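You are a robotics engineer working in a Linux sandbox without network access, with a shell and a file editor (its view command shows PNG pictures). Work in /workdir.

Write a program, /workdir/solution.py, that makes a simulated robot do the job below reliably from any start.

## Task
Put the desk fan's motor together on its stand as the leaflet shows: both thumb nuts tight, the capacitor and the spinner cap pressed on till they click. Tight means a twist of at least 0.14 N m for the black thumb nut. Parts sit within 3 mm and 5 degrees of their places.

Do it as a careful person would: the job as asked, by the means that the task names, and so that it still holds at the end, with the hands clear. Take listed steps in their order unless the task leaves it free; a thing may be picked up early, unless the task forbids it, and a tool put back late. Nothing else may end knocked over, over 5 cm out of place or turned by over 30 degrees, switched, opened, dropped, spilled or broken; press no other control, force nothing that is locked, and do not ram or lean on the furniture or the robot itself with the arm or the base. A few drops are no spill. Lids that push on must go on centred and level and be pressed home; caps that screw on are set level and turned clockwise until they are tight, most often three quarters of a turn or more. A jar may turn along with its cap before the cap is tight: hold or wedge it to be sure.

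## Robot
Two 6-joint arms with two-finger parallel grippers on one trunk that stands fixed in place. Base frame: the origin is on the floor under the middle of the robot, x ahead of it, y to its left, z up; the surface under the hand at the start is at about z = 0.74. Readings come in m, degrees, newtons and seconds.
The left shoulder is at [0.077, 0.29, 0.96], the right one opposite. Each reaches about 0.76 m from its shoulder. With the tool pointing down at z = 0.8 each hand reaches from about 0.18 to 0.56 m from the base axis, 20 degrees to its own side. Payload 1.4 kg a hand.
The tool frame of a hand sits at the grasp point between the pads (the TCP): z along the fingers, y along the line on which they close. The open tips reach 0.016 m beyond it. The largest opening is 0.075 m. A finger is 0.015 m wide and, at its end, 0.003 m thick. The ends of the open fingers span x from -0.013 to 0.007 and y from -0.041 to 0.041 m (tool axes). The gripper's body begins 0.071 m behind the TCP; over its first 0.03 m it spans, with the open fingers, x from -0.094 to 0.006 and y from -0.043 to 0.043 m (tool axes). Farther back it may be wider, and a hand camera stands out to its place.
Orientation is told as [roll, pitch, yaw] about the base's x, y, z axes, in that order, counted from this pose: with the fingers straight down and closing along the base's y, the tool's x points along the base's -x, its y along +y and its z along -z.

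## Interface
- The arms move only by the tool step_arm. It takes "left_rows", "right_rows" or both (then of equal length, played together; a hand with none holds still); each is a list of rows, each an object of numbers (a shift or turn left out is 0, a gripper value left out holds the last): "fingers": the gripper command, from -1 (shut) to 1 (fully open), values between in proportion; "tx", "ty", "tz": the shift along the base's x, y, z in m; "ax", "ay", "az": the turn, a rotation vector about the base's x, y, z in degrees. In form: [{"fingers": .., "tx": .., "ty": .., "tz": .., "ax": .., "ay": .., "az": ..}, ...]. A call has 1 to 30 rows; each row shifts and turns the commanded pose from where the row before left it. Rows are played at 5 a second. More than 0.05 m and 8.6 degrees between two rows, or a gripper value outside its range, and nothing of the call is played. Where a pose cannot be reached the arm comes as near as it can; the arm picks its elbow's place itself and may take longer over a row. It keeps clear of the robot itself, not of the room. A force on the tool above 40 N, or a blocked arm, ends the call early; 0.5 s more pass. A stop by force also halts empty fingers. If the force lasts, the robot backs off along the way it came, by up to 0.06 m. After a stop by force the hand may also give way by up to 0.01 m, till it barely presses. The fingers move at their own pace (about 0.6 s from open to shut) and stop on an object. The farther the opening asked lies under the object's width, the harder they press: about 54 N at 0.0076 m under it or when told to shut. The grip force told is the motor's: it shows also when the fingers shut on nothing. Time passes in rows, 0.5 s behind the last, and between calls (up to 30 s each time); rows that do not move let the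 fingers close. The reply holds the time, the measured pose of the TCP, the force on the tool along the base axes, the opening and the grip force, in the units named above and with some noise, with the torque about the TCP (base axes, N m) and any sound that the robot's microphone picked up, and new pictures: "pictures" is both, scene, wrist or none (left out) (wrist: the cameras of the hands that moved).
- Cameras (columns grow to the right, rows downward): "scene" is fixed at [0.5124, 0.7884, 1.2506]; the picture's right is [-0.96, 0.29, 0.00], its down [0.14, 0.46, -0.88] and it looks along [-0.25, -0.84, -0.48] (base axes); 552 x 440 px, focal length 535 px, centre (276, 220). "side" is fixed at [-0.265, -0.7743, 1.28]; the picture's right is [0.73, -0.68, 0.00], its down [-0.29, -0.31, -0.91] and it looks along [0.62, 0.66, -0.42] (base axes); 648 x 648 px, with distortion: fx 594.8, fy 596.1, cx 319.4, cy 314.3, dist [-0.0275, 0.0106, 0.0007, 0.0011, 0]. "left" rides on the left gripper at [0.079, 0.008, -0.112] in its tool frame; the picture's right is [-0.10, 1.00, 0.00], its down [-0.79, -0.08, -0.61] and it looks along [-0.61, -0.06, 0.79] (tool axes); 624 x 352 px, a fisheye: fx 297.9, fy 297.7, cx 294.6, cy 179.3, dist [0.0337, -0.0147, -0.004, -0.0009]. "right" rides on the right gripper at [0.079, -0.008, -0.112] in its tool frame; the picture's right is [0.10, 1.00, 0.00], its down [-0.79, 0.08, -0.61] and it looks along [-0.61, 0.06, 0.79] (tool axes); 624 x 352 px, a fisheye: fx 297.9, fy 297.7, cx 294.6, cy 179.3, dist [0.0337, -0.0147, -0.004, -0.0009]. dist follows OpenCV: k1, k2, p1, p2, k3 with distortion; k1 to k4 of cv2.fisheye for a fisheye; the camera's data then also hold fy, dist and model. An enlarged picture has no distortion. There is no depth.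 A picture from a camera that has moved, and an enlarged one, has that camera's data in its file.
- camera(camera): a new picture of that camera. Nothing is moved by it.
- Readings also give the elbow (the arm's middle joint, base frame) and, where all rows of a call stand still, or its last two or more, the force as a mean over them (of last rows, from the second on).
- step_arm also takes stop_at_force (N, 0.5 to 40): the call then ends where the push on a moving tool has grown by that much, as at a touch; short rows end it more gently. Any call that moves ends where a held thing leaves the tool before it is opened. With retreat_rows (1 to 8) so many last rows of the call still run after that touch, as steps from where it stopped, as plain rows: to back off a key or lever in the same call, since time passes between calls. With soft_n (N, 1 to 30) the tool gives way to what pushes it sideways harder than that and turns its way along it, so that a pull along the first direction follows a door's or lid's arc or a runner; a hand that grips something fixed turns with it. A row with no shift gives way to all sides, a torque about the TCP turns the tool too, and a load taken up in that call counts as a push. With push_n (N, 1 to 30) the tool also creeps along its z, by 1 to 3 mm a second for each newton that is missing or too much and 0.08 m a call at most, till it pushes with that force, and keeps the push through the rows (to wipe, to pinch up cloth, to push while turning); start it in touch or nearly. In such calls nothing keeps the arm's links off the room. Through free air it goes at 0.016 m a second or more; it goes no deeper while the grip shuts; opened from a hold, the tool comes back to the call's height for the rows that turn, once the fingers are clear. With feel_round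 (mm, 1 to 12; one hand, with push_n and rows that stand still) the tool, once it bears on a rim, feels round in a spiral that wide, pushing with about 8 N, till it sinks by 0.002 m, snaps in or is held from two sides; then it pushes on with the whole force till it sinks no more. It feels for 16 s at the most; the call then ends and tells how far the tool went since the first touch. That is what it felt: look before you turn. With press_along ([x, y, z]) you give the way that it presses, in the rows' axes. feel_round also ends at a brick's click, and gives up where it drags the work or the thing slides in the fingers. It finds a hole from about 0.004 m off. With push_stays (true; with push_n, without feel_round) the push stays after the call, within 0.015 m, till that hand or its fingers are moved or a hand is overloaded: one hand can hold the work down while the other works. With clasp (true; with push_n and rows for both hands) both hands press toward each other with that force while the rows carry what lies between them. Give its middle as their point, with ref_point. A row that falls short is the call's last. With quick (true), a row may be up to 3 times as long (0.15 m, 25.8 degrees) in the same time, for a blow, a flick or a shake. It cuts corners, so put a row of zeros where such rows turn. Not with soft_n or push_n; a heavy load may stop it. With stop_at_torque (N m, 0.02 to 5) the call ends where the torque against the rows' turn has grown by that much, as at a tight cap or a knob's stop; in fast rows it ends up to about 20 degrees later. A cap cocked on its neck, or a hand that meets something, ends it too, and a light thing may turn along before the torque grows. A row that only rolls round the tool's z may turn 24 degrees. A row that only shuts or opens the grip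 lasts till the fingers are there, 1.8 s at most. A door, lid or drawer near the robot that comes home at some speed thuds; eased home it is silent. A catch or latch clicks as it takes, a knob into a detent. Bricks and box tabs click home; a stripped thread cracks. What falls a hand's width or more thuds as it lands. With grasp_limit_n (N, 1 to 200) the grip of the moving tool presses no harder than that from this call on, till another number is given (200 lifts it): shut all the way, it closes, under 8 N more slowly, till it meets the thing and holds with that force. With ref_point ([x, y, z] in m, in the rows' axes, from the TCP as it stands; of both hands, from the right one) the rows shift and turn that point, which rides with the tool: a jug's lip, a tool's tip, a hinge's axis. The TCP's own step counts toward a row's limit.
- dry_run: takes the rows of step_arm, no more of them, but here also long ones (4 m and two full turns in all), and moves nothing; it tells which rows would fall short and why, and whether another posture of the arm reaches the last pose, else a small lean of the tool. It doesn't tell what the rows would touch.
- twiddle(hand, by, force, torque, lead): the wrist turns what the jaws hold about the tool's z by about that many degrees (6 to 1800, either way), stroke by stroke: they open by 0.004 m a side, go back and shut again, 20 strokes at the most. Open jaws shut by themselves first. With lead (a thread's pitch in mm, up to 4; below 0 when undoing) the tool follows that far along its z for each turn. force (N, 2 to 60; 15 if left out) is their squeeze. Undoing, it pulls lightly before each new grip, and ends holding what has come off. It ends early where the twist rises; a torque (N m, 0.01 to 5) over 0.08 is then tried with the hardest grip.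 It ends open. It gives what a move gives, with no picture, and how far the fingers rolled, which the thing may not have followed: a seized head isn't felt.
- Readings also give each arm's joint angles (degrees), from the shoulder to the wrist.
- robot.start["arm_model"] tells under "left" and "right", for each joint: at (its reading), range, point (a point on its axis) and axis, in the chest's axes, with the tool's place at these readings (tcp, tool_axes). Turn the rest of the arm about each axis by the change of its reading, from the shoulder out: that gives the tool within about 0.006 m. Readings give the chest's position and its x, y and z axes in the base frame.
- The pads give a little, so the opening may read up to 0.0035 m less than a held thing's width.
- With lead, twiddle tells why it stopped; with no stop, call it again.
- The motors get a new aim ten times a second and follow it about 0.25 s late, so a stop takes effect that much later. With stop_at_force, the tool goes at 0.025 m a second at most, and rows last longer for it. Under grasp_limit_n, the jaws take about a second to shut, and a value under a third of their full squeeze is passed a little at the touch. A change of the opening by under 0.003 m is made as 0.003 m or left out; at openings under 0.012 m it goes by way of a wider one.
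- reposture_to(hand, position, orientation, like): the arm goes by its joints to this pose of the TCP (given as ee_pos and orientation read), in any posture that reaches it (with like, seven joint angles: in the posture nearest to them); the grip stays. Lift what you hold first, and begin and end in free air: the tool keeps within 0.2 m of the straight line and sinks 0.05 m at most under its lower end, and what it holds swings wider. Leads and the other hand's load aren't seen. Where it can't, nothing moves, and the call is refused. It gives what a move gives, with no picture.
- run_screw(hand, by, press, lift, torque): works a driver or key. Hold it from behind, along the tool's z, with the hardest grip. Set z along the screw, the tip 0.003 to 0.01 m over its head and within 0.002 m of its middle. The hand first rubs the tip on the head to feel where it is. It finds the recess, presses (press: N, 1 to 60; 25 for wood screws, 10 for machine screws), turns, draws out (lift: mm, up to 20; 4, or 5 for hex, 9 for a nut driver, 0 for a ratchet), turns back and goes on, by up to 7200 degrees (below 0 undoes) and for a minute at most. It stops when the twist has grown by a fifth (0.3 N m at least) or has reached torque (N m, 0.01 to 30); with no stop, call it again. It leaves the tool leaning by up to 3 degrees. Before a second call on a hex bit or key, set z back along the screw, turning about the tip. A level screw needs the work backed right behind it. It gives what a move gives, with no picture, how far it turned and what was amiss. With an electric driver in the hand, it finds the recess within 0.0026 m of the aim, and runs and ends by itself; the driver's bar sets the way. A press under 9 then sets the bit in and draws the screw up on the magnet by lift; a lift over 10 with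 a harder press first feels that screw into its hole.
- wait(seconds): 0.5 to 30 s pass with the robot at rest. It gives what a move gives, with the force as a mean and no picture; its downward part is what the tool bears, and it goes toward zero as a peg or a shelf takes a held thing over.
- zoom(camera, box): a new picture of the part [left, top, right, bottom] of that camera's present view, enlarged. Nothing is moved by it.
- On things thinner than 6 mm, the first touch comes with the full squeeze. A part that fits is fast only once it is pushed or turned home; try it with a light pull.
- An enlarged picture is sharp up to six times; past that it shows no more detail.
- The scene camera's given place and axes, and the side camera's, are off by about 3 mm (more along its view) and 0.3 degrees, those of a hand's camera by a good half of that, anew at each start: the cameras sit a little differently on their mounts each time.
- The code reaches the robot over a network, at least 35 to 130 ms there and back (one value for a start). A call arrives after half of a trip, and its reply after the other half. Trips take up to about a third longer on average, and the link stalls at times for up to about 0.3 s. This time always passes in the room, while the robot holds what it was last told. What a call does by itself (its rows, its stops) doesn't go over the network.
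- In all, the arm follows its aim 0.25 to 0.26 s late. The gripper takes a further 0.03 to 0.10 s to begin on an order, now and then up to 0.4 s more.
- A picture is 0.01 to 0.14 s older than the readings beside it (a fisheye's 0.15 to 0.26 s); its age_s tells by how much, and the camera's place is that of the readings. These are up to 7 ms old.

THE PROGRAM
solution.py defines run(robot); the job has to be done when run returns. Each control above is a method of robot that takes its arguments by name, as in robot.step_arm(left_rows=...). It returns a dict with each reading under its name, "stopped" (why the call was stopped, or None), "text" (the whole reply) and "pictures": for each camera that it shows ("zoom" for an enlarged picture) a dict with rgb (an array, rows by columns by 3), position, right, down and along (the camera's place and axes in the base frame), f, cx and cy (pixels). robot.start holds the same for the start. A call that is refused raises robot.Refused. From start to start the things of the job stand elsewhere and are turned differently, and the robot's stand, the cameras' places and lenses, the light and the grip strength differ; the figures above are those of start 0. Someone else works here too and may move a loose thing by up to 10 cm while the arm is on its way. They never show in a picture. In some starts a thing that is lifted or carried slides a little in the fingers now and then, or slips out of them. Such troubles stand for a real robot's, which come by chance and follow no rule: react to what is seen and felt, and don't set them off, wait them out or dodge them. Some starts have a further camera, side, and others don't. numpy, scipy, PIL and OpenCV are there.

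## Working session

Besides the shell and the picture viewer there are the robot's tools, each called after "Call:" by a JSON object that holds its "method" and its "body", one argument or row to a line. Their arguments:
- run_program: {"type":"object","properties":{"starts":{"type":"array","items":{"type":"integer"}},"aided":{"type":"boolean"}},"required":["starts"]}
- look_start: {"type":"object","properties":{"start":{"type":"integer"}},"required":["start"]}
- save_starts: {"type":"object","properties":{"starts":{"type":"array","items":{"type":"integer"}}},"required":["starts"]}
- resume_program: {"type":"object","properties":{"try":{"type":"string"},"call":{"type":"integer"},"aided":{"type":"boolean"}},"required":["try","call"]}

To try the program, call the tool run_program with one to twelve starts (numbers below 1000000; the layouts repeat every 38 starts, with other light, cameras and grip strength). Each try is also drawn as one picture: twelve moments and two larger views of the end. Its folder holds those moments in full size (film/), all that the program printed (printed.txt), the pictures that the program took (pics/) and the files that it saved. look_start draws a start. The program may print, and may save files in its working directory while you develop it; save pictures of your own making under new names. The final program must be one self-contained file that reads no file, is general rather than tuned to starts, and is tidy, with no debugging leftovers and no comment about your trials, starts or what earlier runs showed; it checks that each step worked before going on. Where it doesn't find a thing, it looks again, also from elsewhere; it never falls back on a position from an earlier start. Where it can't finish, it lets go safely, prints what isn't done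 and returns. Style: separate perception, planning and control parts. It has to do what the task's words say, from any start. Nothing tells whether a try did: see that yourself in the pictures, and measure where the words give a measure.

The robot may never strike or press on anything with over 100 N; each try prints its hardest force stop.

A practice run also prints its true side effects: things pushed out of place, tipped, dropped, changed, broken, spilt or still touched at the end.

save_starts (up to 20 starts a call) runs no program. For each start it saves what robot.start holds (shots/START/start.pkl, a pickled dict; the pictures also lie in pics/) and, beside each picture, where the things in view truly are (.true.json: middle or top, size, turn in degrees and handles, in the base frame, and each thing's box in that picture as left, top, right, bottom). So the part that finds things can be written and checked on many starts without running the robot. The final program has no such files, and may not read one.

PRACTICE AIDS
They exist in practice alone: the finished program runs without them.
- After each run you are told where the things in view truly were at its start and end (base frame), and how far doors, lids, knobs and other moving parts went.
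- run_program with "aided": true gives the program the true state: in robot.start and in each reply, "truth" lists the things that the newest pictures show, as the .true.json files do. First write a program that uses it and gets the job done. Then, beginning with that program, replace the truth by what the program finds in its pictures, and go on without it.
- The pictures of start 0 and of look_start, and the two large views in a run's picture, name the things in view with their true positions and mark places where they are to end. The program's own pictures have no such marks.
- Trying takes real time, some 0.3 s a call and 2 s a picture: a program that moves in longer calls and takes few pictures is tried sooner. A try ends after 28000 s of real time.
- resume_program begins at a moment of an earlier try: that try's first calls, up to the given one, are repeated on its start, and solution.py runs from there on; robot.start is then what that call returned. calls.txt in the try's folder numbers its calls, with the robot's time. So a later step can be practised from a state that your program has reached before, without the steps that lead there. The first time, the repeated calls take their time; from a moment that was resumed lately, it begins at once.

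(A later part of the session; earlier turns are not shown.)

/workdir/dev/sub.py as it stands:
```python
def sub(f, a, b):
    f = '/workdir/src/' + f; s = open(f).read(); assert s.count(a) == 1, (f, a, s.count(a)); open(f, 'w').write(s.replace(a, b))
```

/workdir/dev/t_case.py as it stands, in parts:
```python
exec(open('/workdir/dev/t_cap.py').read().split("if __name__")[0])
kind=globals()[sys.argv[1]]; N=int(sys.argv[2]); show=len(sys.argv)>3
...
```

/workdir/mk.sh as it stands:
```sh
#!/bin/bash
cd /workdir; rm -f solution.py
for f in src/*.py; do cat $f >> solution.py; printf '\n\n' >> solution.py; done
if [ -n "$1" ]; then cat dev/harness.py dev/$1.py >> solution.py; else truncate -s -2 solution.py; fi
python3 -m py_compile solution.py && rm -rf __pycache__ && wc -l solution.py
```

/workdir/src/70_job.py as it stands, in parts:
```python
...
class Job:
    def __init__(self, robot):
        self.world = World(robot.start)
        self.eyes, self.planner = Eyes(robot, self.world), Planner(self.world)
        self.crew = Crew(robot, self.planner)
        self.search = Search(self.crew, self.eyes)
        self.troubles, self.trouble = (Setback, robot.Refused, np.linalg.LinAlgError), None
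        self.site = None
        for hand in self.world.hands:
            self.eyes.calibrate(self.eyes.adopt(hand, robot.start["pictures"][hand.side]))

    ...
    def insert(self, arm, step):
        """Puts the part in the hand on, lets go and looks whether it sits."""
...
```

```bash
cd /workdir; cat src/20_fit.py src/30_kin.py
```

```text
# ======================================================================================
# Perception
# ======================================================================================

class Picture:
    """A picture with its lens and the pose of its camera (x right, y down, z ahead)."""

    def __init__(self, data):
        self.rgb = data.get("rgb")
        axes = np.array([data["right"], data["down"], data["along"]], float).T
        self.pose = pose(data["position"], Rotation.from_matrix(axes).as_matrix())
        self.focal = np.array([data["f"], data.get("fy", data["f"])], float)
        self.centre = np.array([data["cx"], data["cy"]], float) - 0.5
        self.fisheye = data.get("model") == "fisheye"
        self.dist = np.array(data.get("dist", np.zeros(5)), float)
        self.size = np.array(self.rgb.shape[1::-1])
        self.blockers = []
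        self._gradients = {}

    @property
    def eye(self):
        return self.pose[:3, 3]

    def _bend(self, r):
        """Distance from the picture's centre, in focal lengths, of a ray r = tan(angle) off the axis."""
        k = self.dist
        if self.fisheye:
            a = np.arctan(r)
            return a * (1 + k[0] * a ** 2 + k[1] * a ** 4 + k[2] * a ** 6 + k[3] * a ** 8)
        return r * (1 + k[0] * r ** 2 + k[1] * r ** 4)

    def project(self, points):
        local = (np.atleast_2d(points) - self.eye) @ self.pose[:3, :3]
        flat = local[:, :2] / np.maximum(local[:, 2:], 1e-4)
        r = np.maximum(np.linalg.norm(flat, axis=1, keepdims=True), 1e-9)
        return self.centre + self.focal * flat * self._bend(r) / r

    def rays(self, pixels):
        flat = (np.atleast_2d(pixels) - self.centre) / self.focal
        bent = np.maximum(np.linalg.norm(flat, axis=1, keepdims=True), 1e-9)
        table = np.tan(np.linspace(0, 1.4, 4000))
        r = np.interp(bent, self._bend(table), table)
        return unit(np.c_[flat * r / bent, np.ones(len(flat))]) @ self.pose[:3, :3].T

    def at_height(self, pixels, z):
        """Where the rays through these pixels meet the level z."""
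        rays = self.rays(pixels)
        return self.eye + rays * (z - self.eye[2]) / np.minimum(rays[:, 2:], -0.02)

    def contains(self, pixels, margin=2):
        return np.all((pixels >= margin) & (pixels <= self.size - 1 - margin), axis=1)

    def pixels_per_metre(self, point):
        across = unit(np.cross(point - self.eye, self.pose[:3, 1]))
        return float(np.linalg.norm(np.diff(self.project([point, point + MM * across]), axis=0)) / MM)

    def hidden(self, points, others=()):
        """Whether the hands or the other things, as (shape, pose), hide these points."""
        result = np.zeros(len(points), bool)
        for shape, T in list(self.blockers) + list(others):
            back = inverse(T)
            result |= shape.blocks(carry(back, points), carry(back, self.eye))
        return result

    def gradients(self, blur=1.0):
        """Products of the colour gradients (xx, xy, yy), in units of the picture's grain."""
        if blur not in self._gradients:
            image = cv2.GaussianBlur(np.sqrt(self.rgb.astype(np.float32) + 12), (0, 0), blur)
            gx = cv2.Scharr(image, cv2.CV_32F, 1, 0, scale=1 / 32)
            gy = cv2.Scharr(image, cv2.CV_32F, 0, 1, scale=1 / 32)
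            tensor = np.dstack([(gx * gx).sum(2), (gx * gy).sum(2), (gy * gy).sum(2)])
            grain = max(np.percentile(tensor[::3, ::3, 0] + tensor[::3, ::3, 2], 35), (0.025 / blur) ** 2)
            self._gradients[blur] = (tensor / grain).astype(np.float32)
        return self._gradients[blur]


def edge_strength(tensor, normals):
    """From 0 to 1: how clearly the picture has an edge across these normals. Also the plain gradient."""
    nx, ny = normals[..., 0], normals[..., 1]
    across = np.maximum(tensor[..., 0] * nx * nx + 2 * tensor[..., 1] * nx * ny + tensor[..., 2] * ny * ny, 1e-9)
    aligned = across / (tensor[..., 0] + tensor[..., 2] + 1e-6)
    return across / (across + 12.0) * np.clip((aligned - 0.7) / 0.2, 0, 1), np.sqrt(across)


class Outline:
    """The edges of a shape at a pose as they would show in a picture."""

    def __init__(self, picture, shape, T, others=(), most=700):
        index = shape.edges_seen_from(carry(inverse(T), picture.eye))
        pixels = picture.project(carry(T, shape.points[index]))
        whole = shape.lengths[index].sum()
        index = index[picture.contains(pixels, 3)]
        index = index[~picture.hidden(carry(T, shape.points[index]), others)]
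        self.share = shape.lengths[index].sum() / max(whole, 1e-9)
        self.index = index[::1 + len(index) // most]
        self.picture, self.shape = picture, shape
        self.place(T)

    def place(self, T):
        self.points = carry(T, self.shape.points[self.index])
        self.pixels = self.picture.project(self.points)
        tangents = self.shape.tangents[self.index] @ T[:3, :3].T
        along = self.picture.project(self.points + 1e-4 * tangents) - self.pixels
        self.normals = unit(along[:, ::-1] * (1, -1))
        self.weights = np.linalg.norm(along, axis=1) / 1e-4 * self.shape.lengths[self.index]

    def slopes(self):
        """How far each edge point moves across its edge, in pixels for a metre along each axis."""
        moved = [self.picture.project(self.points + 1e-4 * axis) - self.pixels for axis in np.eye(3)]
        return np.einsum("kij,ij->ik", np.array(moved), self.normals) / 1e-4

    def matches(self, reach, blur=1.0):
        """Offsets and strengths of the picture's edges along each normal, within reach pixels."""
        steps = np.arange(-np.ceil(reach) - 1, np.ceil(reach) + 1.1, max(0.5, blur / 2))
        grid = (self.pixels[:, None] + steps[None, :, None] * self.normals[:, None]).astype(np.float32)
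        tensor = cv2.remap(self.picture.gradients(blur), grid[..., 0], grid[..., 1], cv2.INTER_LINEAR)
        strength, size = edge_strength(tensor, self.normals[:, None])
        before, here, after = size[:, :-2], size[:, 1:-1], size[:, 2:]
        peak = (here > before) & (here >= after)
        finer = 0.5 * (before - after) / np.minimum(before - 2 * here + after, -1e-9)
        strength = np.where(peak, strength[:, 1:-1] * (here / (size.max(1, keepdims=True) + 1e-9)) ** 0.3, 0)
        offsets = steps[1:-1] + np.where(peak, finer, 0) * (steps[1] - steps[0])
        best = np.argsort(-strength, axis=1)[:, :4]
        return np.take_along_axis(offsets, best, 1), np.take_along_axis(strength, best, 1)

    def support(self, tolerance=1.2):
        """For each edge point, from 0 to 1: how well the picture bears it out."""
        offsets, strength = self.matches(3 * tolerance)
        return (strength * np.exp(-0.5 * (offsets / tolerance) ** 2)).max(1)

    def explained(self):
        """The length in pixels of the picture's edges that lie on the outline, less some for those that are missing."""
        canvas, support = np.zeros(self.picture.size[::-1], np.float32), self.support()
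        halves = self.normals[:, ::-1] * (0.5, -0.5) * self.weights[:, None]
        for k in np.argsort(support):
            ends = np.round(4 * (self.pixels[k] + (halves[k], -halves[k]))).astype(int).tolist()
            cv2.line(canvas, *ends, float(support[k]) - 0.35, 2, shift=2)
        return float(canvas.sum()) / 3


class Fit:
    """A pose found in a picture, how well its edges are borne out (score, 0 to 1), the share of them
    that is in view, and the information matrix of its twist."""

    def __init__(self, T, score=0.0, share=0.0, information=None):
        self.pose, self.score, self.share = T, score, share
        self.information = np.zeros((6, 6)) if information is None else information


def fit_edges(picture, shape, T, reach, belief, others=()):
    """Moves the shape from the pose T, which is up to reach (m) off, onto the edges in the picture.

    belief is (pose, information matrix): what is known of the pose without the picture.
    """
    believed, firmness = belief
    widths = [max(reach * picture.pixels_per_metre(T[:3, 3]) / 2, 1.5)]
    while widths[-1] > 0.9:
        widths.append(max(widths[-1] * 0.55, 0.8))
    for stage, width in enumerate(widths + [0.8]):
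        if stage % 2 == 0 or stage == len(widths):
            outline = Outline(picture, shape, T, others)
        if len(outline.index) < 8:
            return Fit(T)
        slopes = outline.slopes()
        jacobian = np.c_[slopes, np.cross(outline.points - T[:3, 3], slopes)]
        offsets, strength = outline.matches(2.5 * width, 2.0 if width > 4 else 1.0)
        twist, lead = np.zeros(6), firmness @ twist_between(T, believed)
        for _ in range(8):
            odds = strength * np.exp(-0.5 * ((offsets - (jacobian @ twist)[:, None]) / width) ** 2)
            odds *= (outline.weights / (12 * width ** 2) / (odds.sum(1) + 0.15))[:, None]
            information = jacobian.T @ (jacobian * odds.sum(1)[:, None])
            twist = np.linalg.solve(information + firmness, lead + jacobian.T @ (odds * offsets).sum(1))
        T = nudged(T, twist)
        outline.place(T)
    return Fit(T, float(np.average(outline.support(), weights=outline.weights)), outline.share, information)


def slide_outlines(picture, shape, guesses, reach, others=(), keep=4, grain=0.5 * MM):
    """Slides the outline of each guess over the picture by up to reach (m); gives the best poses."""
    scale = picture.pixels_per_metre(guesses[0][:3, 3])
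    cell = max(2, int(round(grain * scale)))
    span = int(np.ceil(reach * scale / cell))
    tensor = picture.gradients(1.0 if cell < 4 else 2.0)
    maps = []
    for angle in np.arange(12) * np.pi / 12:
        strength, size = edge_strength(tensor, np.array([np.cos(angle), np.sin(angle)], np.float32))
        strength = cv2.dilate(strength * size / (size + 4), np.ones((cell + 1, cell + 1), np.uint8))
        strength = cv2.GaussianBlur(strength[cell // 2::cell, cell // 2::cell], (0, 0), 0.7)
        maps.append(np.pad(strength - 0.6 * cv2.blur(strength, (11, 11)), span + 1))
    found = []
    for T in guesses:
        outline = Outline(picture, shape, T, others, most=260)
        if len(outline.index) < 12:
            continue
        bins = np.round(np.arctan2(outline.normals[:, 1], outline.normals[:, 0]) * 12 / np.pi).astype(int) % 12
        total = np.zeros((2 * span + 1, 2 * span + 1), np.float32)
        for (u, v), k, weight in zip((outline.pixels // cell).astype(int) + 1, bins, outline.weights):
            total += np.float32(weight) * maps[k][v:v + 2 * span + 1, u:u + 2 * span + 1]
        v, u = np.unravel_index(total.argmax(), total.shape)
        old, new = picture.rays(picture.project(T[:3, 3]) + [(0, 0), ((u - span) * cell, (v - span) * cell)])
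        moved = pose(picture.eye + new * np.linalg.norm(T[:3, 3] - picture.eye), swing(old, new) @ T[:3, :3])
        found.append((total.max() / outline.weights.sum() * outline.share ** 0.3, moved))
    return [T for _, T in sorted(found, key=lambda item: -item[0])[:keep]]
# ======================================================================================
# Arm model
# ======================================================================================

TOOL_DOWN = np.diag([-1.0, 1.0, -1.0])


def tool_rotation(yaw, lean=0.0):
    """The tool's axes with the fingers down and leaning away from the camera, then turned by yaw."""
    return turns(UP, np.radians(yaw)) @ turns([0, -1.0, 0], np.radians(lean)) @ TOOL_DOWN


class Chain:
    """The arm as its motors know it: a turning base, three parallel joints and a wrist of two.

    Joint angles are in radians; all methods take one of a kind or a stack.
    """

    def __init__(self, model, chest):
        real = [k for k, axis in enumerate(model["axis"]) if np.linalg.norm(axis) > 0.5]
        self.at = np.radians(model["at"])[real]
        self.limits = np.radians(model["range"])[real]
        self.points = np.array(model["point"])[real] + chest
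        self.axes = unit(np.array(model["axis"])[real])
        self.tool = pose(np.array(model["tcp"]) + chest,
                         Rotation.from_matrix(np.array(model["tool_axes"]).T).as_matrix())
        self.outward = np.cross(self.axes[1], UP)
        wrist = self.points[4] + self.axes[4] * ((self.points[5] - self.points[4]) @ self.axes[4])
        self.wrist = carry(inverse(self.tool), wrist)
        plane = (np.vstack([self.points[1:4], wrist]) - self.points[0]) @ (self.outward + 1j * UP)
        self.shoulder, self.links = plane[0], np.diff(plane)

    def frames(self, q):
        """The tool's pose, and a point on each joint's axis and its direction."""
        q = np.asarray(q, float)
        T, points, axes = np.broadcast_to(np.eye(4), q.shape[:-1] + (4, 4)), [], []
        for k, (point, axis) in enumerate(zip(self.points, self.axes)):
            points.append(carry(T, point))
            axes.append(T[..., :3, :3] @ axis)
            rotation = turns(axis, q[..., k] - self.at[k])
            T = T @ pose(point - rotation @ point, rotation)
        return T @ self.tool, np.stack(points, -2), np.stack(axes, -2)

    def forward(self, q):
        return self.frames(q)[0]

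    def solve(self, T):
        """Joint angles for a tool pose, elbow up, whatever the limits; nan beyond the arm's length."""
        def angle(a, b, axis):
            return np.arctan2(np.cross(a, b) @ axis, np.sum(a * b, -1) - (a @ axis) * (b @ axis))

        pitch, side, roll = self.axes[3:]
        wrist = carry(T, self.wrist) - self.points[0]
        base = angle(self.outward, wrist, self.axes[0])
        rest = turns(self.axes[0], -base) @ T[..., :3, :3] @ self.tool[:3, :3].T
        pointing = rest @ roll
        level = np.cross(side, pitch) * np.sign(np.cross(side, pitch) @ roll)
        aside = (np.arcsin(np.clip(pointing @ pitch, -1, 1)) * np.sign(np.cross(side, level) @ pitch)
                 - angle(level, roll, side))
        bow = angle(turns(side, aside) @ roll, pointing, pitch)
        spin = angle(side, turns(side, -aside) @ turns(pitch, -bow) @ rest @ side, roll)
        upper, fore, hand = self.links
        span = np.hypot(wrist[..., 0], wrist[..., 1]) + 1j * wrist[..., 2] - self.shoulder - hand * np.exp(-1j * bow)
        cosine = (abs(span) ** 2 + abs(upper) ** 2 - abs(fore) ** 2) / (2 * abs(span) * abs(upper))
        raised = abs(upper) * np.exp(1j * (np.angle(span) + np.arccos(np.where(np.abs(cosine) < 1, cosine, np.nan))))
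        with np.errstate(invalid="ignore"):
            first, second = -np.angle(raised / upper), -np.angle((span - raised) / fore)
        q = self.at + np.stack([base, first, second - first, bow - second, aside, spin], -1)
        middle = self.limits.mean(1)
        return middle + wrap(q - middle, 2 * np.pi)

    def elbow_room(self, q):
        """How far the hand is from the robot's shelf, from the arm's foot and from the upper arm."""
        T, points, _ = self.frames(q)
        balls = carry(T, [(0.074, 0, -0.131), (-0.028, 0, -0.06), (-0.06, 0, -0.08)])
        shelf = np.linalg.norm(balls - np.clip(balls, (-0.1, -0.42, 0.81), (0.15, 0.42, 0.86)), axis=-1)
        foot = distance_to_line(balls, self.points[0] - 0.04 * UP, self.points[0] + 0.045 * UP) - 0.022
        upper = distance_to_line(balls, points[..., 1:2, :], points[..., 2:3, :]) - 0.031
        return (np.minimum(shelf, np.minimum(foot, upper)) - (0.039, 0.08, 0.08)).min(-1)

    def slack(self, q):
        """How far, in degrees, the posture is from a joint's limit, the stretched elbow and the robot itself."""
        stretched = self.at[2] + np.angle(self.links[1] / self.links[0])
        margins = np.minimum(q - self.limits[:, 0], self.limits[:, 1] - q).min(-1)
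        margins = np.degrees(np.minimum(margins, (q[..., 2] - stretched) / 2 - 0.1))
        return np.nan_to_num(np.minimum(margins, self.elbow_room(q) / (2 * MM) - 2), nan=-90.0)

    def loads(self, q):
        """The torques of the arm's own weight on its joints (N m)."""
        T, points, axes = self.frames(q)
        centres = [(points[..., k, :] + points[..., k + 1, :]) / 2 for k in range(1, 5)] + [carry(T, (-0.035, 0, -0.1))]
        torques = np.zeros(np.shape(q))
        for last, (mass, centre) in enumerate(zip((1.3, 1.0, 0.45, 0.4, 0.75), centres), 2):
            moments = np.cross(centre[..., None, :] - points[..., :last, :], -9.81 * mass * UP)
            torques[..., :last] += np.sum(moments * axes[..., :last, :], -1)
        return torques


class TrueArm:
    """Where the tool really is for given joint readings.

    Its errors: the joints' zeros (6), their give under the arm's weight (4), the play in them, which
    changes as they move (6), the place of the base (6) and that of the tool on the wrist (6).
    The first joint bears no weight, so it trails its motor by its backlash either way.
    """

    ZERO, GIVE, PLAY, BASE, TOOL = slice(0, 6), slice(6, 10), slice(10, 16), slice(16, 22), slice(22, 28)
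    PLAY_SIZE = np.radians([0.06, 0.05, 0.05, 0.12, 0.12, 0.12])
    BACKLASH = np.radians(0.12)

    def __init__(self, chain):
        self.chain, self.trail = chain, 0.0
        self.errors = np.zeros(28)
        self.errors[self.GIVE] = np.radians([0.03, 0.03, 0.5, 0.4])
        self.doubt = np.r_[np.radians([1.5, 0.6, 1.0, 3.0, 1.3, 2.6, 0.05, 0.12, 0.45, 0.5]), self.PLAY_SIZE,
                           np.array([6, 4, 3]) * MM, np.radians([0.25, 0.35, 0.1]),
                           np.full(3, 0.6 * MM), np.radians([0.2] * 3)]

    def _bent(self, q):
        bend = self.errors[self.ZERO] + self.errors[self.PLAY]
        return bend + np.r_[0, self.errors[self.GIVE], 0] * self.chain.loads(q) - self.trail * np.eye(6)[0]

    def follow(self, motion):
        """Takes note of a motion of the joints."""
        self.trail = float(np.clip(self.trail + motion[0], -self.BACKLASH, self.BACKLASH))

    def _ends(self):
        foot = self.chain.points[0]
        return nudged(pose(foot), self.errors[self.BASE]) @ pose(-foot), nudged(np.eye(4), self.errors[self.TOOL])

    def forward(self, q):
        base, tool = self._ends()
        return base @ self.chain.forward(q + self._bent(q)) @ tool

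    def solve(self, T):
        """The joint readings at which the tool is really at T."""
        base, tool = self._ends()
        real = self.chain.solve(inverse(base) @ T @ inverse(tool))
        return real - self._bent(real - self._bent(real))

    def slopes(self, q, point):
        """The twist, at a point that rides with the tool, for a unit of each error."""
        T, points, axes = self.chain.frames(q + self._bent(q))
        joints = np.r_[np.cross(axes, point - points).T, axes.T]
        return np.c_[joints, (joints * self.chain.loads(q))[:, 1:5], joints, lever(point - points[0]),
                     lever(point - T[:3, 3]) @ both(T[:3, :3])]
```

```bash
cd /workdir; cat > /tmp/ed.py <<'E'
import sys; sys.path.insert(0,'/workdir/dev')
from sub import sub
sub('70_job.py', '''(Setback, robot.Refused, np.linalg.LinAlgError), None''', '''(Setback, robot.Refused, ValueError, IndexError, cv2.error), None''')
E
python3 /tmp/ed.py; ./mk.sh; cp -r src old/src_j; cp solution.py old/final_1.py; awk 'length>120' solution.py; grep -n "open(\|import \|pickle\|truth" solution.py | grep -v "arm.open\|self.open\|def open"; tail -5 solution.py; ls runs | grep -o "start[0-9]*" | sort -u | tr -d 'start' | sort -n | tail -5
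```

```text
2625 solution.py
12:import functools
13:import itertools
15:import cv2
16:import numpy as np
17:from scipy.spatial import ConvexHull
18:from scipy.spatial.transform import Rotation
        print("Not done: " + ", ".join(left) if left else "The motor is put together.")


def run(robot):
    Job(robot).run()
487
488
489
490
491
```

Call:
{"method": "run_program", "body": {
  "starts": [521,531,516,519,520,524,526,528,515,502,509,497]
}}

```text
start 521: the program ran to its end; ended at 1225 s after 696 calls; force stops 0; side effects: none; picture: runs/046_start521/film.png
truly, at the start (base frame, m): blue motor stand middle [0.503, 0.132, 0.783], turned -41.0 degrees; bronze bush middle [0.541, 0.271, 0.756], turned 55.0 degrees; wound stator middle [0.343, -0.169, 0.765], turned -60.0 degrees; rotor with its shaft middle [0.555, 0.325, 0.804], turned -90.0 degrees; red fibre collar middle [0.614, 0.37, 0.746], turned -87.0 degrees; front motor shell middle [0.305, -0.297, 0.755], turned -150.0 degrees; teal fan blade middle [0.494, -0.186, 0.761], turned -78.0 degrees; black thumb nut middle [0.467, 0.406, 0.746], turned -66.0 degrees; black thumb nut middle [0.408, 0.312, 0.754], turned 69.0 degrees; yellow run capacitor middle [0.339, 0.307, 0.755], turned 73.0 degrees; white spinner cap middle [0.452, 0.348, 0.758], turned 61.0 degrees; large fan parts board middle [0.462, -0.204, 0.744], turned -86.0 degrees; small fan parts board middle [0.46, 0.325, 0.752], turned -90.0 degrees
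truly, at the end (base frame, m): blue motor stand middle [0.396, 0.022, 0.783], turned -10.0 degrees; bronze bush middle [0.385, 0.023, 0.766], turned 35.0 degrees; wound stator middle [0.384, 0.023, 0.786], turned -10.0 degrees; rotor with its shaft middle [0.385, 0.023, 0.814], turned 128.0 degrees; red fibre collar middle [0.385, 0.023, 0.8], turned -55.0 degrees; front motor shell middle [0.385, 0.024, 0.805], turned -99.0 degrees; teal fan blade middle [0.375, 0.026, 0.843], turned -164.0 degrees; black thumb nut middle [0.414, 0.045, 0.817], turned 149.0 degrees; black thumb nut middle [0.355, 0.003, 0.817], turned -35.0 degrees; yellow run capacitor middle [0.443, 0.014, 0.766], turned 171.0 degrees; white spinner cap middle [0.385, 0.023, 0.866], turned 48.0 degrees; mug middle [0.12, -0.61, 0.847], turned 110.0 degrees; small fan parts board middle [0.46, 0.325, 0.752], turned -90.0 degrees; large fan parts board middle [0.462, -0.204, 0.744], turned -86.0 degrees; green water bowl middle [0.03, -0.73, 0.828], turned 90.0 degrees
truly, parts that move: light switch rocker turns from -7 (shut) to 7 (open) degrees: 7 at the start, 7 to 7 on the way, 7 at the end
The motor is put together.

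start 531: the program ran to its end; ended at 1275 s after 767 calls; force stops 0; side effects: none; picture: runs/046_start531/film.png
truly, at the start (base frame, m): blue motor stand middle [0.506, 0.032, 0.783], turned -172.0 degrees; bronze bush middle [0.566, 0.276, 0.756], turned -35.0 degrees; wound stator middle [0.557, -0.133, 0.765], turned -98.0 degrees; rotor with its shaft middle [0.553, 0.338, 0.804], turned -90.0 degrees; red fibre collar middle [0.482, 0.278, 0.753], turned 145.0 degrees; front motor shell middle [0.319, -0.274, 0.755], turned 40.0 degrees; teal fan blade middle [0.517, -0.286, 0.761], turned -179.0 degrees; black thumb nut middle [0.423, 0.375, 0.754], turned -90.0 degrees; black thumb nut middle [0.31, 0.295, 0.749], turned 86.0 degrees; yellow run capacitor middle [0.371, 0.273, 0.755], turned -97.0 degrees; white spinner cap middle [0.33, 0.402, 0.758], turned -167.0 degrees; small fan parts board middle [0.458, 0.339, 0.752], turned -90.0 degrees; large fan parts board middle [0.473, -0.213, 0.744], turned -90.0 degrees
truly, at the end (base frame, m): blue motor stand middle [0.382, -0.018, 0.783], turned -97.0 degrees; bronze bush middle [0.383, -0.007, 0.766], turned 20.0 degrees; wound stator middle [0.384, -0.007, 0.786], turned -7.0 degrees; rotor with its shaft middle [0.383, -0.007, 0.814], turned 138.0 degrees; red fibre collar middle [0.383, -0.006, 0.8], turned 166.0 degrees; front motor shell middle [0.383, -0.007, 0.805], turned 83.0 degrees; teal fan blade middle [0.381, -0.016, 0.843], turned -71.0 degrees; black thumb nut middle [0.361, 0.023, 0.817], turned -161.0 degrees; yellow run capacitor middle [0.376, -0.065, 0.767], turned 83.0 degrees; white spinner cap middle [0.383, -0.007, 0.866], turned -174.0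 degrees; mug middle [0.12, -0.61, 0.847], turned 110.0 degrees; small fan parts board middle [0.463, 0.339, 0.752], turned -90.0 degrees; large fan parts board middle [0.473, -0.213, 0.744], turned -90.0 degrees; green water bowl middle [0.03, -0.73, 0.828], turned 90.0 degrees
truly, parts that move: light switch rocker turns from -7 (shut) to 7 (open) degrees: 7 at the start, 7 to 7 on the way, 7 at the end
The motor is put together.

start 516: the program ran to its end; ended at 174 s after 74 calls; force stops 0; side effects: none; picture: runs/046_start516/film.png
truly, at the start (base frame, m): blue motor stand middle [0.567, 0.021, 0.783], turned -88.0 degrees; bronze bush middle [0.631, 0.369, 0.756], turned 139.0 degrees; wound stator middle [0.393, -0.131, 0.763], turned -175.0 degrees; rotor with its shaft middle [0.605, 0.325, 0.804], turned -90.0 degrees; red fibre collar middle [0.593, 0.277, 0.753], turned -19.0 degrees; front motor shell middle [0.359, -0.324, 0.755], turned 144.0 degrees; teal fan blade middle [0.55, -0.292, 0.761], turned -82.0 degrees; black thumb nut middle [0.38, 0.363, 0.754], turned -173.0 degrees; black thumb nut middle [0.409, 0.261, 0.754], turned 137.0 degrees; yellow run capacitor middle [0.39, 0.319, 0.755], turned 148.0 degrees; white spinner cap middle [0.421, 0.387, 0.758], turned 46.0 degrees; small fan parts board middle [0.51, 0.325, 0.752], turned -90.0 degrees; large fan parts board middle [0.494, -0.246, 0.744], turned -92.0 degrees
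truly, at the end (base frame, m): blue motor stand middle [0.411, 0.028, 0.783], turned -87.0 degrees; bronze bush middle [0.631, 0.369, 0.756], turned 139.0 degrees; wound stator middle [0.393, -0.131, 0.763], turned -175.0 degrees; rotor with its shaft middle [0.605, 0.325, 0.804], turned -90.0 degrees; red fibre collar middle [0.593, 0.277, 0.753], turned -19.0 degrees; front motor shell middle [0.359, -0.324, 0.755], turned 144.0 degrees; teal fan blade middle [0.55, -0.292, 0.761], turned -82.0 degrees; black thumb nut middle [0.38, 0.363, 0.754], turned -173.0 degrees; black thumb nut middle [0.409, 0.261, 0.754], turned 137.0 degrees; yellow run capacitor middle [0.39, 0.319, 0.755], turned 148.0 degrees; white spinner cap middle [0.421, 0.387, 0.758], turned 46.0 degrees; red t-shirt middle [0.791, 0.339, 0.772], its own corners (two of the hem, then the upper outer ends) [[0.787, 0.418, 0.741], [0.795, 0.346, 0.741], [0.693, 0.29, 0.741], [0.868, 0.394, 0.741]], the middle of its top edge [0.769, 0.255, 0.745], 20% lying open; small fan parts board middle [0.51, 0.325, 0.752], turned -90.0 degrees; mug middle [0.17, -0.61, 0.847], turned 110.0 degrees; insulating tape middle [-0.03, -0.57, 0.809], turned 90.0 degrees; large fan parts board middle [0.494, -0.246, 0.744], turned -92.0 degrees
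Setback: the stand is not where it was
Setback: the bush is not where it was
Setback: out of reach
Setback: out of reach
Setback: out of reach
Setback: out of reach
Setback: out of reach
Setback: out of reach
Setback: out of reach
Setback: out of reach
Setback: out of reach
Setback: out of reach
Setback: out of reach
Setback: out of reach
Not done: bush, stator, rotor, collar, shell, thumb nut, thumb nut, capacitor, fan blade, spinner cap

start 519: the program ran to its end; ended at 1141 s after 654 calls; force stops 0; side effects: none; picture: runs/046_start519/film.png
truly, at the start (base frame, m): blue motor stand middle [0.434, 0.037, 0.783], turned -20.0 degrees; bronze bush middle [0.494, 0.404, 0.748], turned -50.0 degrees; wound stator middle [0.343, -0.128, 0.765], turned 177.0 degrees; rotor with its shaft middle [0.505, 0.325, 0.804], turned -90.0 degrees; red fibre collar middle [0.468, 0.371, 0.753], turned 41.0 degrees; front motor shell middle [0.27, -0.265, 0.755], turned -74.0 degrees; teal fan blade middle [0.459, -0.203, 0.761], turned -97.0 degrees; black thumb nut middle [0.375, 0.361, 0.754], turned -90.0 degrees; black thumb nut middle [0.362, 0.256, 0.754], turned -48.0 degrees; yellow run capacitor middle [0.299, 0.302, 0.755], turned -13.0 degrees; white spinner cap middle [0.329, 0.373, 0.758], turned -55.0 degrees; large fan parts board middle [0.415, -0.19, 0.744], turned -97.0 degrees; small fan parts board middle [0.41, 0.325, 0.752], turned -90.0 degrees
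truly, at the end (base frame, m): blue motor stand middle [0.355, 0.027, 0.783], turned -18.0 degrees; bronze bush middle [0.344, 0.031, 0.766], turned -139.0 degrees; wound stator middle [0.343, 0.032, 0.786], turned -108.0 degrees; rotor with its shaft middle [0.344, 0.031, 0.814], turned -136.0 degrees; red fibre collar middle [0.344, 0.031, 0.8], turned -30.0 degrees; front motor shell middle [0.344, 0.032, 0.805], turned 72.0 degrees; teal fan blade middle [0.344, 0.021, 0.843], turned -52.0 degrees; black thumb nut middle [0.375, 0.047, 0.817], turned -170.0 degrees; black thumb nut middle [0.311, 0.015, 0.817], turned -139.0 degrees; yellow run capacitor middle [0.4, 0.013, 0.766], turned 162.0 degrees; white spinner cap middle [0.344, 0.031, 0.866], turned -105.0 degrees; small fan parts board middle [0.41, 0.325, 0.752], turned -90.0 degrees; mug middle [0.07, -0.61, 0.847], turned 110.0 degrees; large fan parts board middle [0.415, -0.19, 0.744], turned -97.0 degrees
The motor is put together.

start 520: the program ran to its end; ended at 1039 s after 549 calls; force stops 0; side effects: none; picture: runs/046_start520/film.png
truly, at the start (base frame, m): blue motor stand middle [0.479, 0.054, 0.783], turned 68.0 degrees; bronze bush middle [0.456, 0.339, 0.756], turned 8.0 degrees; wound stator middle [0.31, -0.18, 0.765], turned 70.0 degrees; rotor with its shaft middle [0.505, 0.275, 0.804], turned -90.0 degrees; red fibre collar middle [0.441, 0.274, 0.753], turned 0.0 degrees; front motor shell middle [0.291, -0.367, 0.755], turned 162.0 degrees; teal fan blade middle [0.454, -0.241, 0.761], turned -170.0 degrees; black thumb nut middle [0.342, 0.332, 0.754], turned 17.0 degrees; black thumb nut middle [0.355, 0.239, 0.754], turned -54.0 degrees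; yellow run capacitor middle [0.3, 0.215, 0.755], turned -59.0 degrees; white spinner cap middle [0.264, 0.327, 0.754], turned -23.0 degrees; large fan parts board middle [0.41, -0.276, 0.744], turned -94.0 degrees; small fan parts board middle [0.41, 0.275, 0.752], turned -90.0 degrees; fan motor leaflet middle [0.695, -0.038, 0.873], turned -88.0 degrees
truly, at the end (base frame, m): blue motor stand middle [0.365, 0.031, 0.783], turned 68.0 degrees; bronze bush middle [0.36, 0.019, 0.766], turned 8.0 degrees; wound stator middle [0.361, 0.02, 0.786], turned 68.0 degrees; rotor with its shaft middle [0.36, 0.019, 0.814], turned -133.0 degrees; red fibre collar middle [0.36, 0.02, 0.8], turned -27.0 degrees; front motor shell middle [0.36, 0.02, 0.805], turned -22.0 degrees; teal fan blade middle [0.36, 0.01, 0.843], turned -55.0 degrees; black thumb nut middle [0.375, -0.014, 0.817], turned -73.0 degrees; black thumb nut middle [0.346, 0.052, 0.817], turned -149.0 degrees; yellow run capacitor middle [0.383, 0.076, 0.767], turned -111.0 degrees; white spinner cap middle [0.36, 0.019, 0.866], turned -157.0 degrees; large fan parts board middle [0.41, -0.276, 0.744], turned -94.0 degrees; small fan parts board middle [0.411, 0.276, 0.752], turned -90.0 degrees; mug middle [0.07, -0.66, 0.847], turned 110.0 degrees
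The motor is put together.

start 524: the program ran to its end; ended at 1155 s after 646 calls; force stops 0; side effects: none; picture: runs/046_start524/film.png
truly, at the start (base frame, m): blue motor stand middle [0.489, 0.094, 0.783], turned 108.0 degrees; bronze bush middle [0.334, 0.247, 0.748], turned 121.0 degrees; wound stator middle [0.353, -0.105, 0.762], turned -160.0 degrees; rotor with its shaft middle [0.555, 0.325, 0.804], turned -90.0 degrees; red fibre collar middle [0.46, 0.323, 0.753], turned -99.0 degrees; front motor shell middle [0.307, -0.353, 0.755], turned 123.0 degrees; teal fan blade middle [0.496, -0.291, 0.761], turned 147.0 degrees; black thumb nut middle [0.396, 0.403, 0.748], turned -73.0 degrees; black thumb nut middle [0.366, 0.325, 0.754], turned -167.0 degrees; yellow run capacitor middle [0.36, 0.289, 0.76], turned -90.0 degrees; white spinner cap middle [0.438, 0.367, 0.758], turned -23.0 degrees; small fan parts board middle [0.46, 0.325, 0.752], turned -90.0 degrees; large fan parts board middle [0.441, -0.225, 0.744], turned -92.0 degrees
truly, at the end (base frame, m): blue motor stand middle [0.387, 0.048, 0.783], turned 92.0 degrees; wound stator middle [0.388, 0.035, 0.786], turned 92.0 degrees; rotor with its shaft middle [0.388, 0.036, 0.814], turned 125.0 degrees; red fibre collar middle [0.388, 0.036, 0.801], turned -78.0 degrees; front motor shell middle [0.388, 0.035, 0.805], turned -178.0 degrees; teal fan blade middle [0.38, 0.041, 0.843], turned 178.0 degrees; black thumb nut middle [0.362, 0.06, 0.817], turned 100.0 degrees; black thumb nut middle [0.414, 0.011, 0.817], turned 112.0 degrees; yellow run capacitor middle [0.386, 0.096, 0.767], turned -89.0 degrees; white spinner cap middle [0.388, 0.036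, 0.867], turned -34.0 degrees; mug middle [0.12, -0.61, 0.847], turned 110.0 degrees; small fan parts board middle [0.46, 0.325, 0.752], turned -90.0 degrees; large fan parts board middle [0.441, -0.225, 0.744], turned -92.0 degrees; green water bowl middle [0.03, -0.73, 0.828], turned 90.0 degrees
The motor is put together.

start 526: the program ran to its end; ended at 1495 s after 888 calls; force stops 0; side effects: none; picture: runs/046_start526/film.png
truly, at the start (base frame, m): blue motor stand middle [0.528, -0.064, 0.783], turned 24.0 degrees; bronze bush middle [0.554, 0.113, 0.756], turned -59.0 degrees; wound stator middle [0.369, -0.318, 0.765], turned 55.0 degrees; rotor with its shaft middle [0.555, 0.175, 0.804], turned -90.0 degrees; red fibre collar middle [0.513, 0.11, 0.753], turned -31.0 degrees; front motor shell middle [0.328, -0.413, 0.755], turned 4.0 degrees; teal fan blade middle [0.529, -0.476, 0.761], turned -32.0 degrees; black thumb nut middle [0.368, 0.254, 0.748], turned 72.0 degrees; black thumb nut middle [0.408, 0.156, 0.754], turned 137.0 degrees; yellow run capacitor middle [0.344, 0.162, 0.755], turned 42.0 degrees; white spinner cap middle [0.404, 0.199, 0.758], turned 37.0 degrees; large fan parts board middle [0.47, -0.388, 0.744], turned -83.0 degrees; small fan parts board middle [0.46, 0.175, 0.752], turned -90.0 degrees
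truly, at the end (base frame, m): blue motor stand middle [0.384, 0.005, 0.783], turned 7.0 degrees; bronze bush middle [0.372, 0.003, 0.766], turned 46.0 degrees; wound stator middle [0.373, 0.002, 0.786], turned 97.0 degrees; rotor with its shaft middle [0.372, 0.003, 0.814], turned -19.0 degrees; red fibre collar middle [0.372, 0.003, 0.8], turned -10.0 degrees; front motor shell middle [0.372, 0.003, 0.805], turned 98.0 degrees; teal fan blade middle [0.529, -0.476, 0.761], turned -32.0 degrees; black thumb nut middle [0.35, -0.026, 0.817], turned -99.0 degrees; black thumb nut middle [0.394, 0.032, 0.817], turned 70.0 degrees; yellow run capacitor middle [0.488, 0.211, 0.76], turned 80.0 degrees; white spinner cap middle [0.404, 0.199, 0.758], turned 36.0 degrees; large fan parts board middle [0.47, -0.388, 0.744], turned -83.0 degrees; mug middle [0.12, -0.76, 0.847], turned 110.0 degrees; small fan parts board middle [0.46, 0.175, 0.752], turned -90.0 degrees
Setback: there is no room for the hand at the clip
Setback: there is no room for the hand at the clip
Setback: there is no room for the hand at the clip
Setback: there is no room for the hand at the clip
Setback: there is no room for the hand at the clip
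Setback: there is no room for the hand at the clip
Setback: there is no room for the hand at the clip
Setback: there is no room for the hand at the clip
Setback: there is no room for the hand at the clip
Setback: there is no room for the hand at the clip
Not done: capacitor, fan blade, spinner cap

start 528: the program ran to its end; ended at 1374 s after 819 calls; force stops 0; side effects: none; picture: runs/046_start528/film.png
truly, at the start (base frame, m): blue motor stand middle [0.444, -0.017, 0.783], turned 10.0 degrees; bronze bush middle [0.404, 0.336, 0.756], turned -173.0 degrees; wound stator middle [0.263, -0.186, 0.765], turned 70.0 degrees; rotor with its shaft middle [0.455, 0.275, 0.804], turned -90.0 degrees; red fibre collar middle [0.492, 0.226, 0.753], turned -60.0 degrees; front motor shell middle [0.261, -0.329, 0.758], turned 107.0 degrees; teal fan blade middle [0.424, -0.31, 0.761], turned -164.0 degrees; black thumb nut middle [0.207, 0.339, 0.746], turned 147.0 degrees; black thumb nut middle [0.295, 0.274, 0.754], turned -77.0 degrees; yellow run capacitor middle [0.26, 0.239, 0.76], turned -90.0 degrees; white spinner cap middle [0.187, 0.304, 0.751], turned 40.0 degrees; large fan parts board middle [0.352, -0.263, 0.744], turned -87.0 degrees; small fan parts board middle [0.36, 0.275, 0.752], turned -90.0 degrees; fan motor leaflet middle [0.651, -0.049, 0.873], turned -90.0 degrees
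truly, at the end (base frame, m): blue motor stand middle [0.365, -0.001, 0.783], turned 9.0 degrees; bronze bush middle [0.352, -0.002, 0.766], turned 127.0 degrees; wound stator middle [0.352, -0.003, 0.786], turned 9.0 degrees; rotor with its shaft middle [0.353, -0.002, 0.814], turned -138.0 degrees; red fibre collar middle [0.352, -0.002, 0.8], turned -26.0 degrees; front motor shell middle [0.353, -0.002, 0.805], turned -171.0 degrees; teal fan blade middle [0.344, -0.007, 0.843], turned -115.0 degrees; black thumb nut middle [0.374, 0.027, 0.817], turned 70.0 degrees; black thumb nut middle [0.331, -0.032, 0.817], turned -161.0 degrees; yellow run capacitor middle [0.412, 0.006, 0.767], turned 9.0 degrees; white spinner cap middle [0.353, -0.002, 0.866], turned 93.0 degrees; small fan parts board middle [0.365, 0.275, 0.752], turned -90.0 degrees; large fan parts board middle [0.352, -0.263, 0.744], turned -87.0 degrees; mug middle [0.02, -0.66, 0.847], turned 110.0 degrees; red t-shirt middle [0.641, 0.289, 0.772], its own corners (two of the hem, then the upper outer ends) [[0.637, 0.368, 0.741], [0.645, 0.296, 0.741], [0.543, 0.24, 0.741], [0.718, 0.344, 0.741]], the middle of its top edge [0.619, 0.205, 0.745], 20% lying open
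Setback: it has shifted in the fingers
Setback: the fingers have missed the nut
Setback: no clear way
The motor is put together.

start 515: the program ran to its end; ended at 1487 s after 880 calls; force stops 0; side effects: none; picture: runs/046_start515/film.png
truly, at the start (base frame, m): blue motor stand middle [0.542, 0.02, 0.783], turned 108.0 degrees; bronze bush middle [0.662, 0.278, 0.747], turned -88.0 degrees; wound stator middle [0.42, -0.158, 0.761], turned 22.0 degrees; rotor with its shaft middle [0.605, 0.275, 0.804], turned -90.0 degrees; red fibre collar middle [0.626, 0.333, 0.753], turned 89.0 degrees; front motor shell middle [0.371, -0.369, 0.755], turned 20.0 degrees; teal fan blade middle [0.531, -0.367, 0.761], turned 160.0 degrees; black thumb nut middle [0.387, 0.297, 0.754], turned -44.0 degrees; black thumb nut middle [0.363, 0.219, 0.749], turned 92.0 degrees; yellow run capacitor middle [0.426, 0.208, 0.755], turned -65.0 degrees; white spinner cap middle [0.454, 0.354, 0.755], turned 155.0 degrees; small fan parts board middle [0.51, 0.275, 0.752], turned -90.0 degrees; large fan parts board middle [0.507, -0.283, 0.744], turned -91.0 degrees
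truly, at the end (base frame, m): blue motor stand middle [0.425, 0.022, 0.783], turned 77.0 degrees; bronze bush middle [0.423, 0.01, 0.766], turned -180.0 degrees; wound stator middle [0.421, 0.01, 0.786], turned -13.0 degrees; rotor with its shaft middle [0.422, 0.01, 0.814], turned -37.0 degrees; red fibre collar middle [0.422, 0.011, 0.8], turned 78.0 degrees; front motor shell middle [0.422, 0.01, 0.805], turned -13.0 degrees; teal fan blade middle [0.414, 0.015, 0.843], turned -177.0 degrees; black thumb nut middle [0.403, 0.04, 0.817], turned -110.0 degrees; black thumb nut middle [0.441, -0.021, 0.817], turned -52.0 degrees; yellow run capacitor middle [0.435, 0.069, 0.766], turned 77.0 degrees; white spinner cap middle [0.422, 0.01, 0.866], turned 30.0 degrees; mug middle [0.17, -0.66, 0.847], turned 110.0 degrees; small fan parts board middle [0.512, 0.274, 0.752], turned -90.0 degrees; large fan parts board middle [0.507, -0.283, 0.744], turned -91.0 degrees; insulating tape middle [-0.03, -0.62, 0.809], turned 90.0 degrees; green water bowl middle [0.08, -0.78, 0.828], turned 90.0 degrees
The motor is put together.

start 502: the program ran to its end; ended at 1527 s after 943 calls; force stops 0; side effects: none; picture: runs/046_start502/film.png
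truly, at the start (base frame, m): blue motor stand middle [0.33, -0.15, 0.783], turned 149.0 degrees; bronze bush middle [0.471, 0.14, 0.756], turned -76.0 degrees; wound stator middle [0.406, -0.301, 0.765], turned -97.0 degrees; rotor with its shaft middle [0.461, 0.182, 0.804], turned -89.0 degrees; red fibre collar middle [0.376, 0.114, 0.753], turned -141.0 degrees; front motor shell middle [0.22, -0.373, 0.755], turned 93.0 degrees; teal fan blade middle [0.414, -0.443, 0.761], turned 84.0 degrees; black thumb nut middle [0.311, 0.265, 0.749], turned -8.0 degrees; black thumb nut middle [0.331, 0.145, 0.754], turned -89.0 degrees; yellow run capacitor middle [0.284, 0.177, 0.755], turned -20.0 degrees; white spinner cap middle [0.218, 0.247, 0.754], turned 132.0 degrees; large fan parts board middle [0.374, -0.376, 0.744], turned -88.0 degrees; small fan parts board middle [0.366, 0.181, 0.752], turned -89.0 degrees; fan motor leaflet middle [0.648, -0.187, 0.873], turned -90.0 degrees
truly, at the end (base frame, m): blue motor stand middle [0.304, -0.025, 0.783], turned 135.0 degrees; wound stator middle [0.313, -0.035, 0.786], turned -45.0 degrees; rotor with its shaft middle [0.313, -0.034, 0.814], turned -125.0 degrees; red fibre collar middle [0.312, -0.034, 0.8], turned -139.0 degrees; front motor shell middle [0.313, -0.034, 0.805], turned 45.0 degrees; teal fan blade middle [0.313, -0.024, 0.843], turned 121.0 degrees; black thumb nut middle [0.277, -0.034, 0.817], turned 147.0 degrees; black thumb nut middle [0.349, -0.034, 0.817], turned -158.0 degrees; yellow run capacitor middle [0.269, 0.008, 0.767], turned -45.0 degrees; white spinner cap middle [0.313, -0.034, 0.866], turned 102.0 degrees; large fan parts board middle [0.374, -0.376, 0.744], turned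 -88.0 degrees; small fan parts board middle [0.37, 0.18, 0.752], turned -89.0 degrees; mug middle [0.02, -0.76, 0.847], turned 110.0 degrees
truly, parts that move: light switch rocker turns from -7 (shut) to 7 (open) degrees: 7 at the start, 7 to 7 on the way, 7 at the end
The motor is put together.

start 509: the program ran to its end; ended at 1492 s after 946 calls; force stops 0; side effects: none; picture: runs/046_start509/film.png
truly, at the start (base frame, m): blue motor stand middle [0.475, -0.154, 0.783], turned -18.0 degrees; bronze bush middle [0.48, 0.259, 0.747], turned 0.0 degrees; wound stator middle [0.323, -0.338, 0.765], turned -93.0 degrees; rotor with its shaft middle [0.505, 0.175, 0.804], turned -90.0 degrees; red fibre collar middle [0.517, 0.222, 0.753], turned 32.0 degrees; front motor shell middle [0.293, -0.445, 0.758], turned 82.0 degrees; teal fan blade middle [0.468, -0.483, 0.761], turned -40.0 degrees; black thumb nut middle [0.344, 0.253, 0.748], turned -97.0 degrees; black thumb nut middle [0.341, 0.141, 0.754], turned -172.0 degrees; yellow run capacitor middle [0.295, 0.168, 0.755], turned 24.0 degrees; white spinner cap middle [0.256, 0.236, 0.75], turned 87.0 degrees; large fan parts board middle [0.42, -0.393, 0.744], turned -93.0 degrees; small fan parts board middle [0.41, 0.175, 0.752], turned -90.0 degrees; fan motor leaflet middle [0.693, -0.165, 0.873], turned -90.0 degrees
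truly, at the end (base frame, m): blue motor stand middle [0.346, -0.006, 0.783], turned -16.0 degrees; bronze bush middle [0.334, -0.002, 0.766], turned -106.0 degrees; wound stator middle [0.333, -0.002, 0.786], turned -16.0 degrees; rotor with its shaft middle [0.334, -0.002, 0.814], turned -127.0 degrees; red fibre collar middle [0.334, -0.002, 0.8], turned 15.0 degrees; front motor shell middle [0.334, -0.002, 0.805], turned 74.0 degrees; teal fan blade middle [0.342, -0.008, 0.843], turned 0.0 degrees; black thumb nut middle [0.365, 0.015, 0.817], turned 116.0 degrees; black thumb nut middle [0.302, -0.019, 0.817], turned 124.0 degrees; yellow run capacitor middle [0.391, -0.019, 0.766], turned 164.0 degrees; white spinner cap middle [0.334, -0.002, 0.866], turned 102.0 degrees; large fan parts board middle [0.42, -0.393, 0.744], turned -93.0 degrees; small fan parts board middle [0.412, 0.174, 0.752], turned -90.0 degrees; mug middle [0.07, -0.76, 0.847], turned 110.0 degrees
The motor is put together.

start 497: the program ran to its end; ended at 1269 s after 734 calls; force stops 0; side effects: none; picture: runs/046_start497/film.png
truly, at the start (base frame, m): blue motor stand middle [0.548, 0.124, 0.783], turned -10.0 degrees; bronze bush middle [0.611, 0.285, 0.756], turned 28.0 degrees; wound stator middle [0.394, -0.124, 0.765], turned 171.0 degrees; rotor with its shaft middle [0.605, 0.325, 0.804], turned -90.0 degrees; red fibre collar middle [0.506, 0.3, 0.753], turned -7.0 degrees; front motor shell middle [0.423, -0.291, 0.758], turned 11.0 degrees; teal fan blade middle [0.555, -0.209, 0.761], turned -87.0 degrees; black thumb nut middle [0.382, 0.369, 0.754], turned 105.0 degrees; black thumb nut middle [0.439, 0.266, 0.754], turned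 -79.0 degrees; yellow run capacitor middle [0.389, 0.27, 0.755], turned -162.0 degrees; white spinner cap middle [0.485, 0.407, 0.754], turned -128.0 degrees; mug middle [0.17, -0.61, 0.847], turned 110.0 degrees; large fan parts board middle [0.51, -0.203, 0.744], turned -87.0 degrees; insulating tape middle [-0.03, -0.57, 0.809], turned 90.0 degrees; green water bowl middle [0.08, -0.73, 0.828], turned 90.0 degrees; small fan parts board middle [0.51, 0.325, 0.752], turned -90.0 degrees
truly, at the end (base frame, m): blue motor stand middle [0.465, 0.086, 0.783], turned -8.0 degrees; bronze bush middle [0.452, 0.087, 0.766], turned 176.0 degrees; wound stator middle [0.452, 0.087, 0.786], turned -98.0 degrees; rotor with its shaft middle [0.453, 0.087, 0.814], turned -130.0 degrees; red fibre collar middle [0.453, 0.087, 0.8], turned 34.0 degrees; front motor shell middle [0.452, 0.087, 0.805], turned 82.0 degrees; teal fan blade middle [0.452, 0.077, 0.843], turned -63.0 degrees; black thumb nut middle [0.424, 0.066, 0.817], turned -28.0 degrees; black thumb nut middle [0.482, 0.109, 0.817], turned -179.0 degrees; yellow run capacitor middle [0.511, 0.079, 0.766], turned 172.0 degrees; white spinner cap middle [0.453, 0.087, 0.866], turned 128.0 degrees; mug middle [0.17, -0.61, 0.847], turned 110.0 degrees; insulating tape middle [-0.03, -0.57, 0.809], turned 90.0 degrees; small fan parts board middle [0.514, 0.326, 0.752], turned -90.0 degrees; green water bowl middle [0.08, -0.73, 0.828], turned 90.0 degrees; large fan parts board middle [0.51, -0.203, 0.744], turned -87.0 degrees
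Setback: there is no room for the hand at the clip
Setback: the stand is not where it was
The motor is put together.
```

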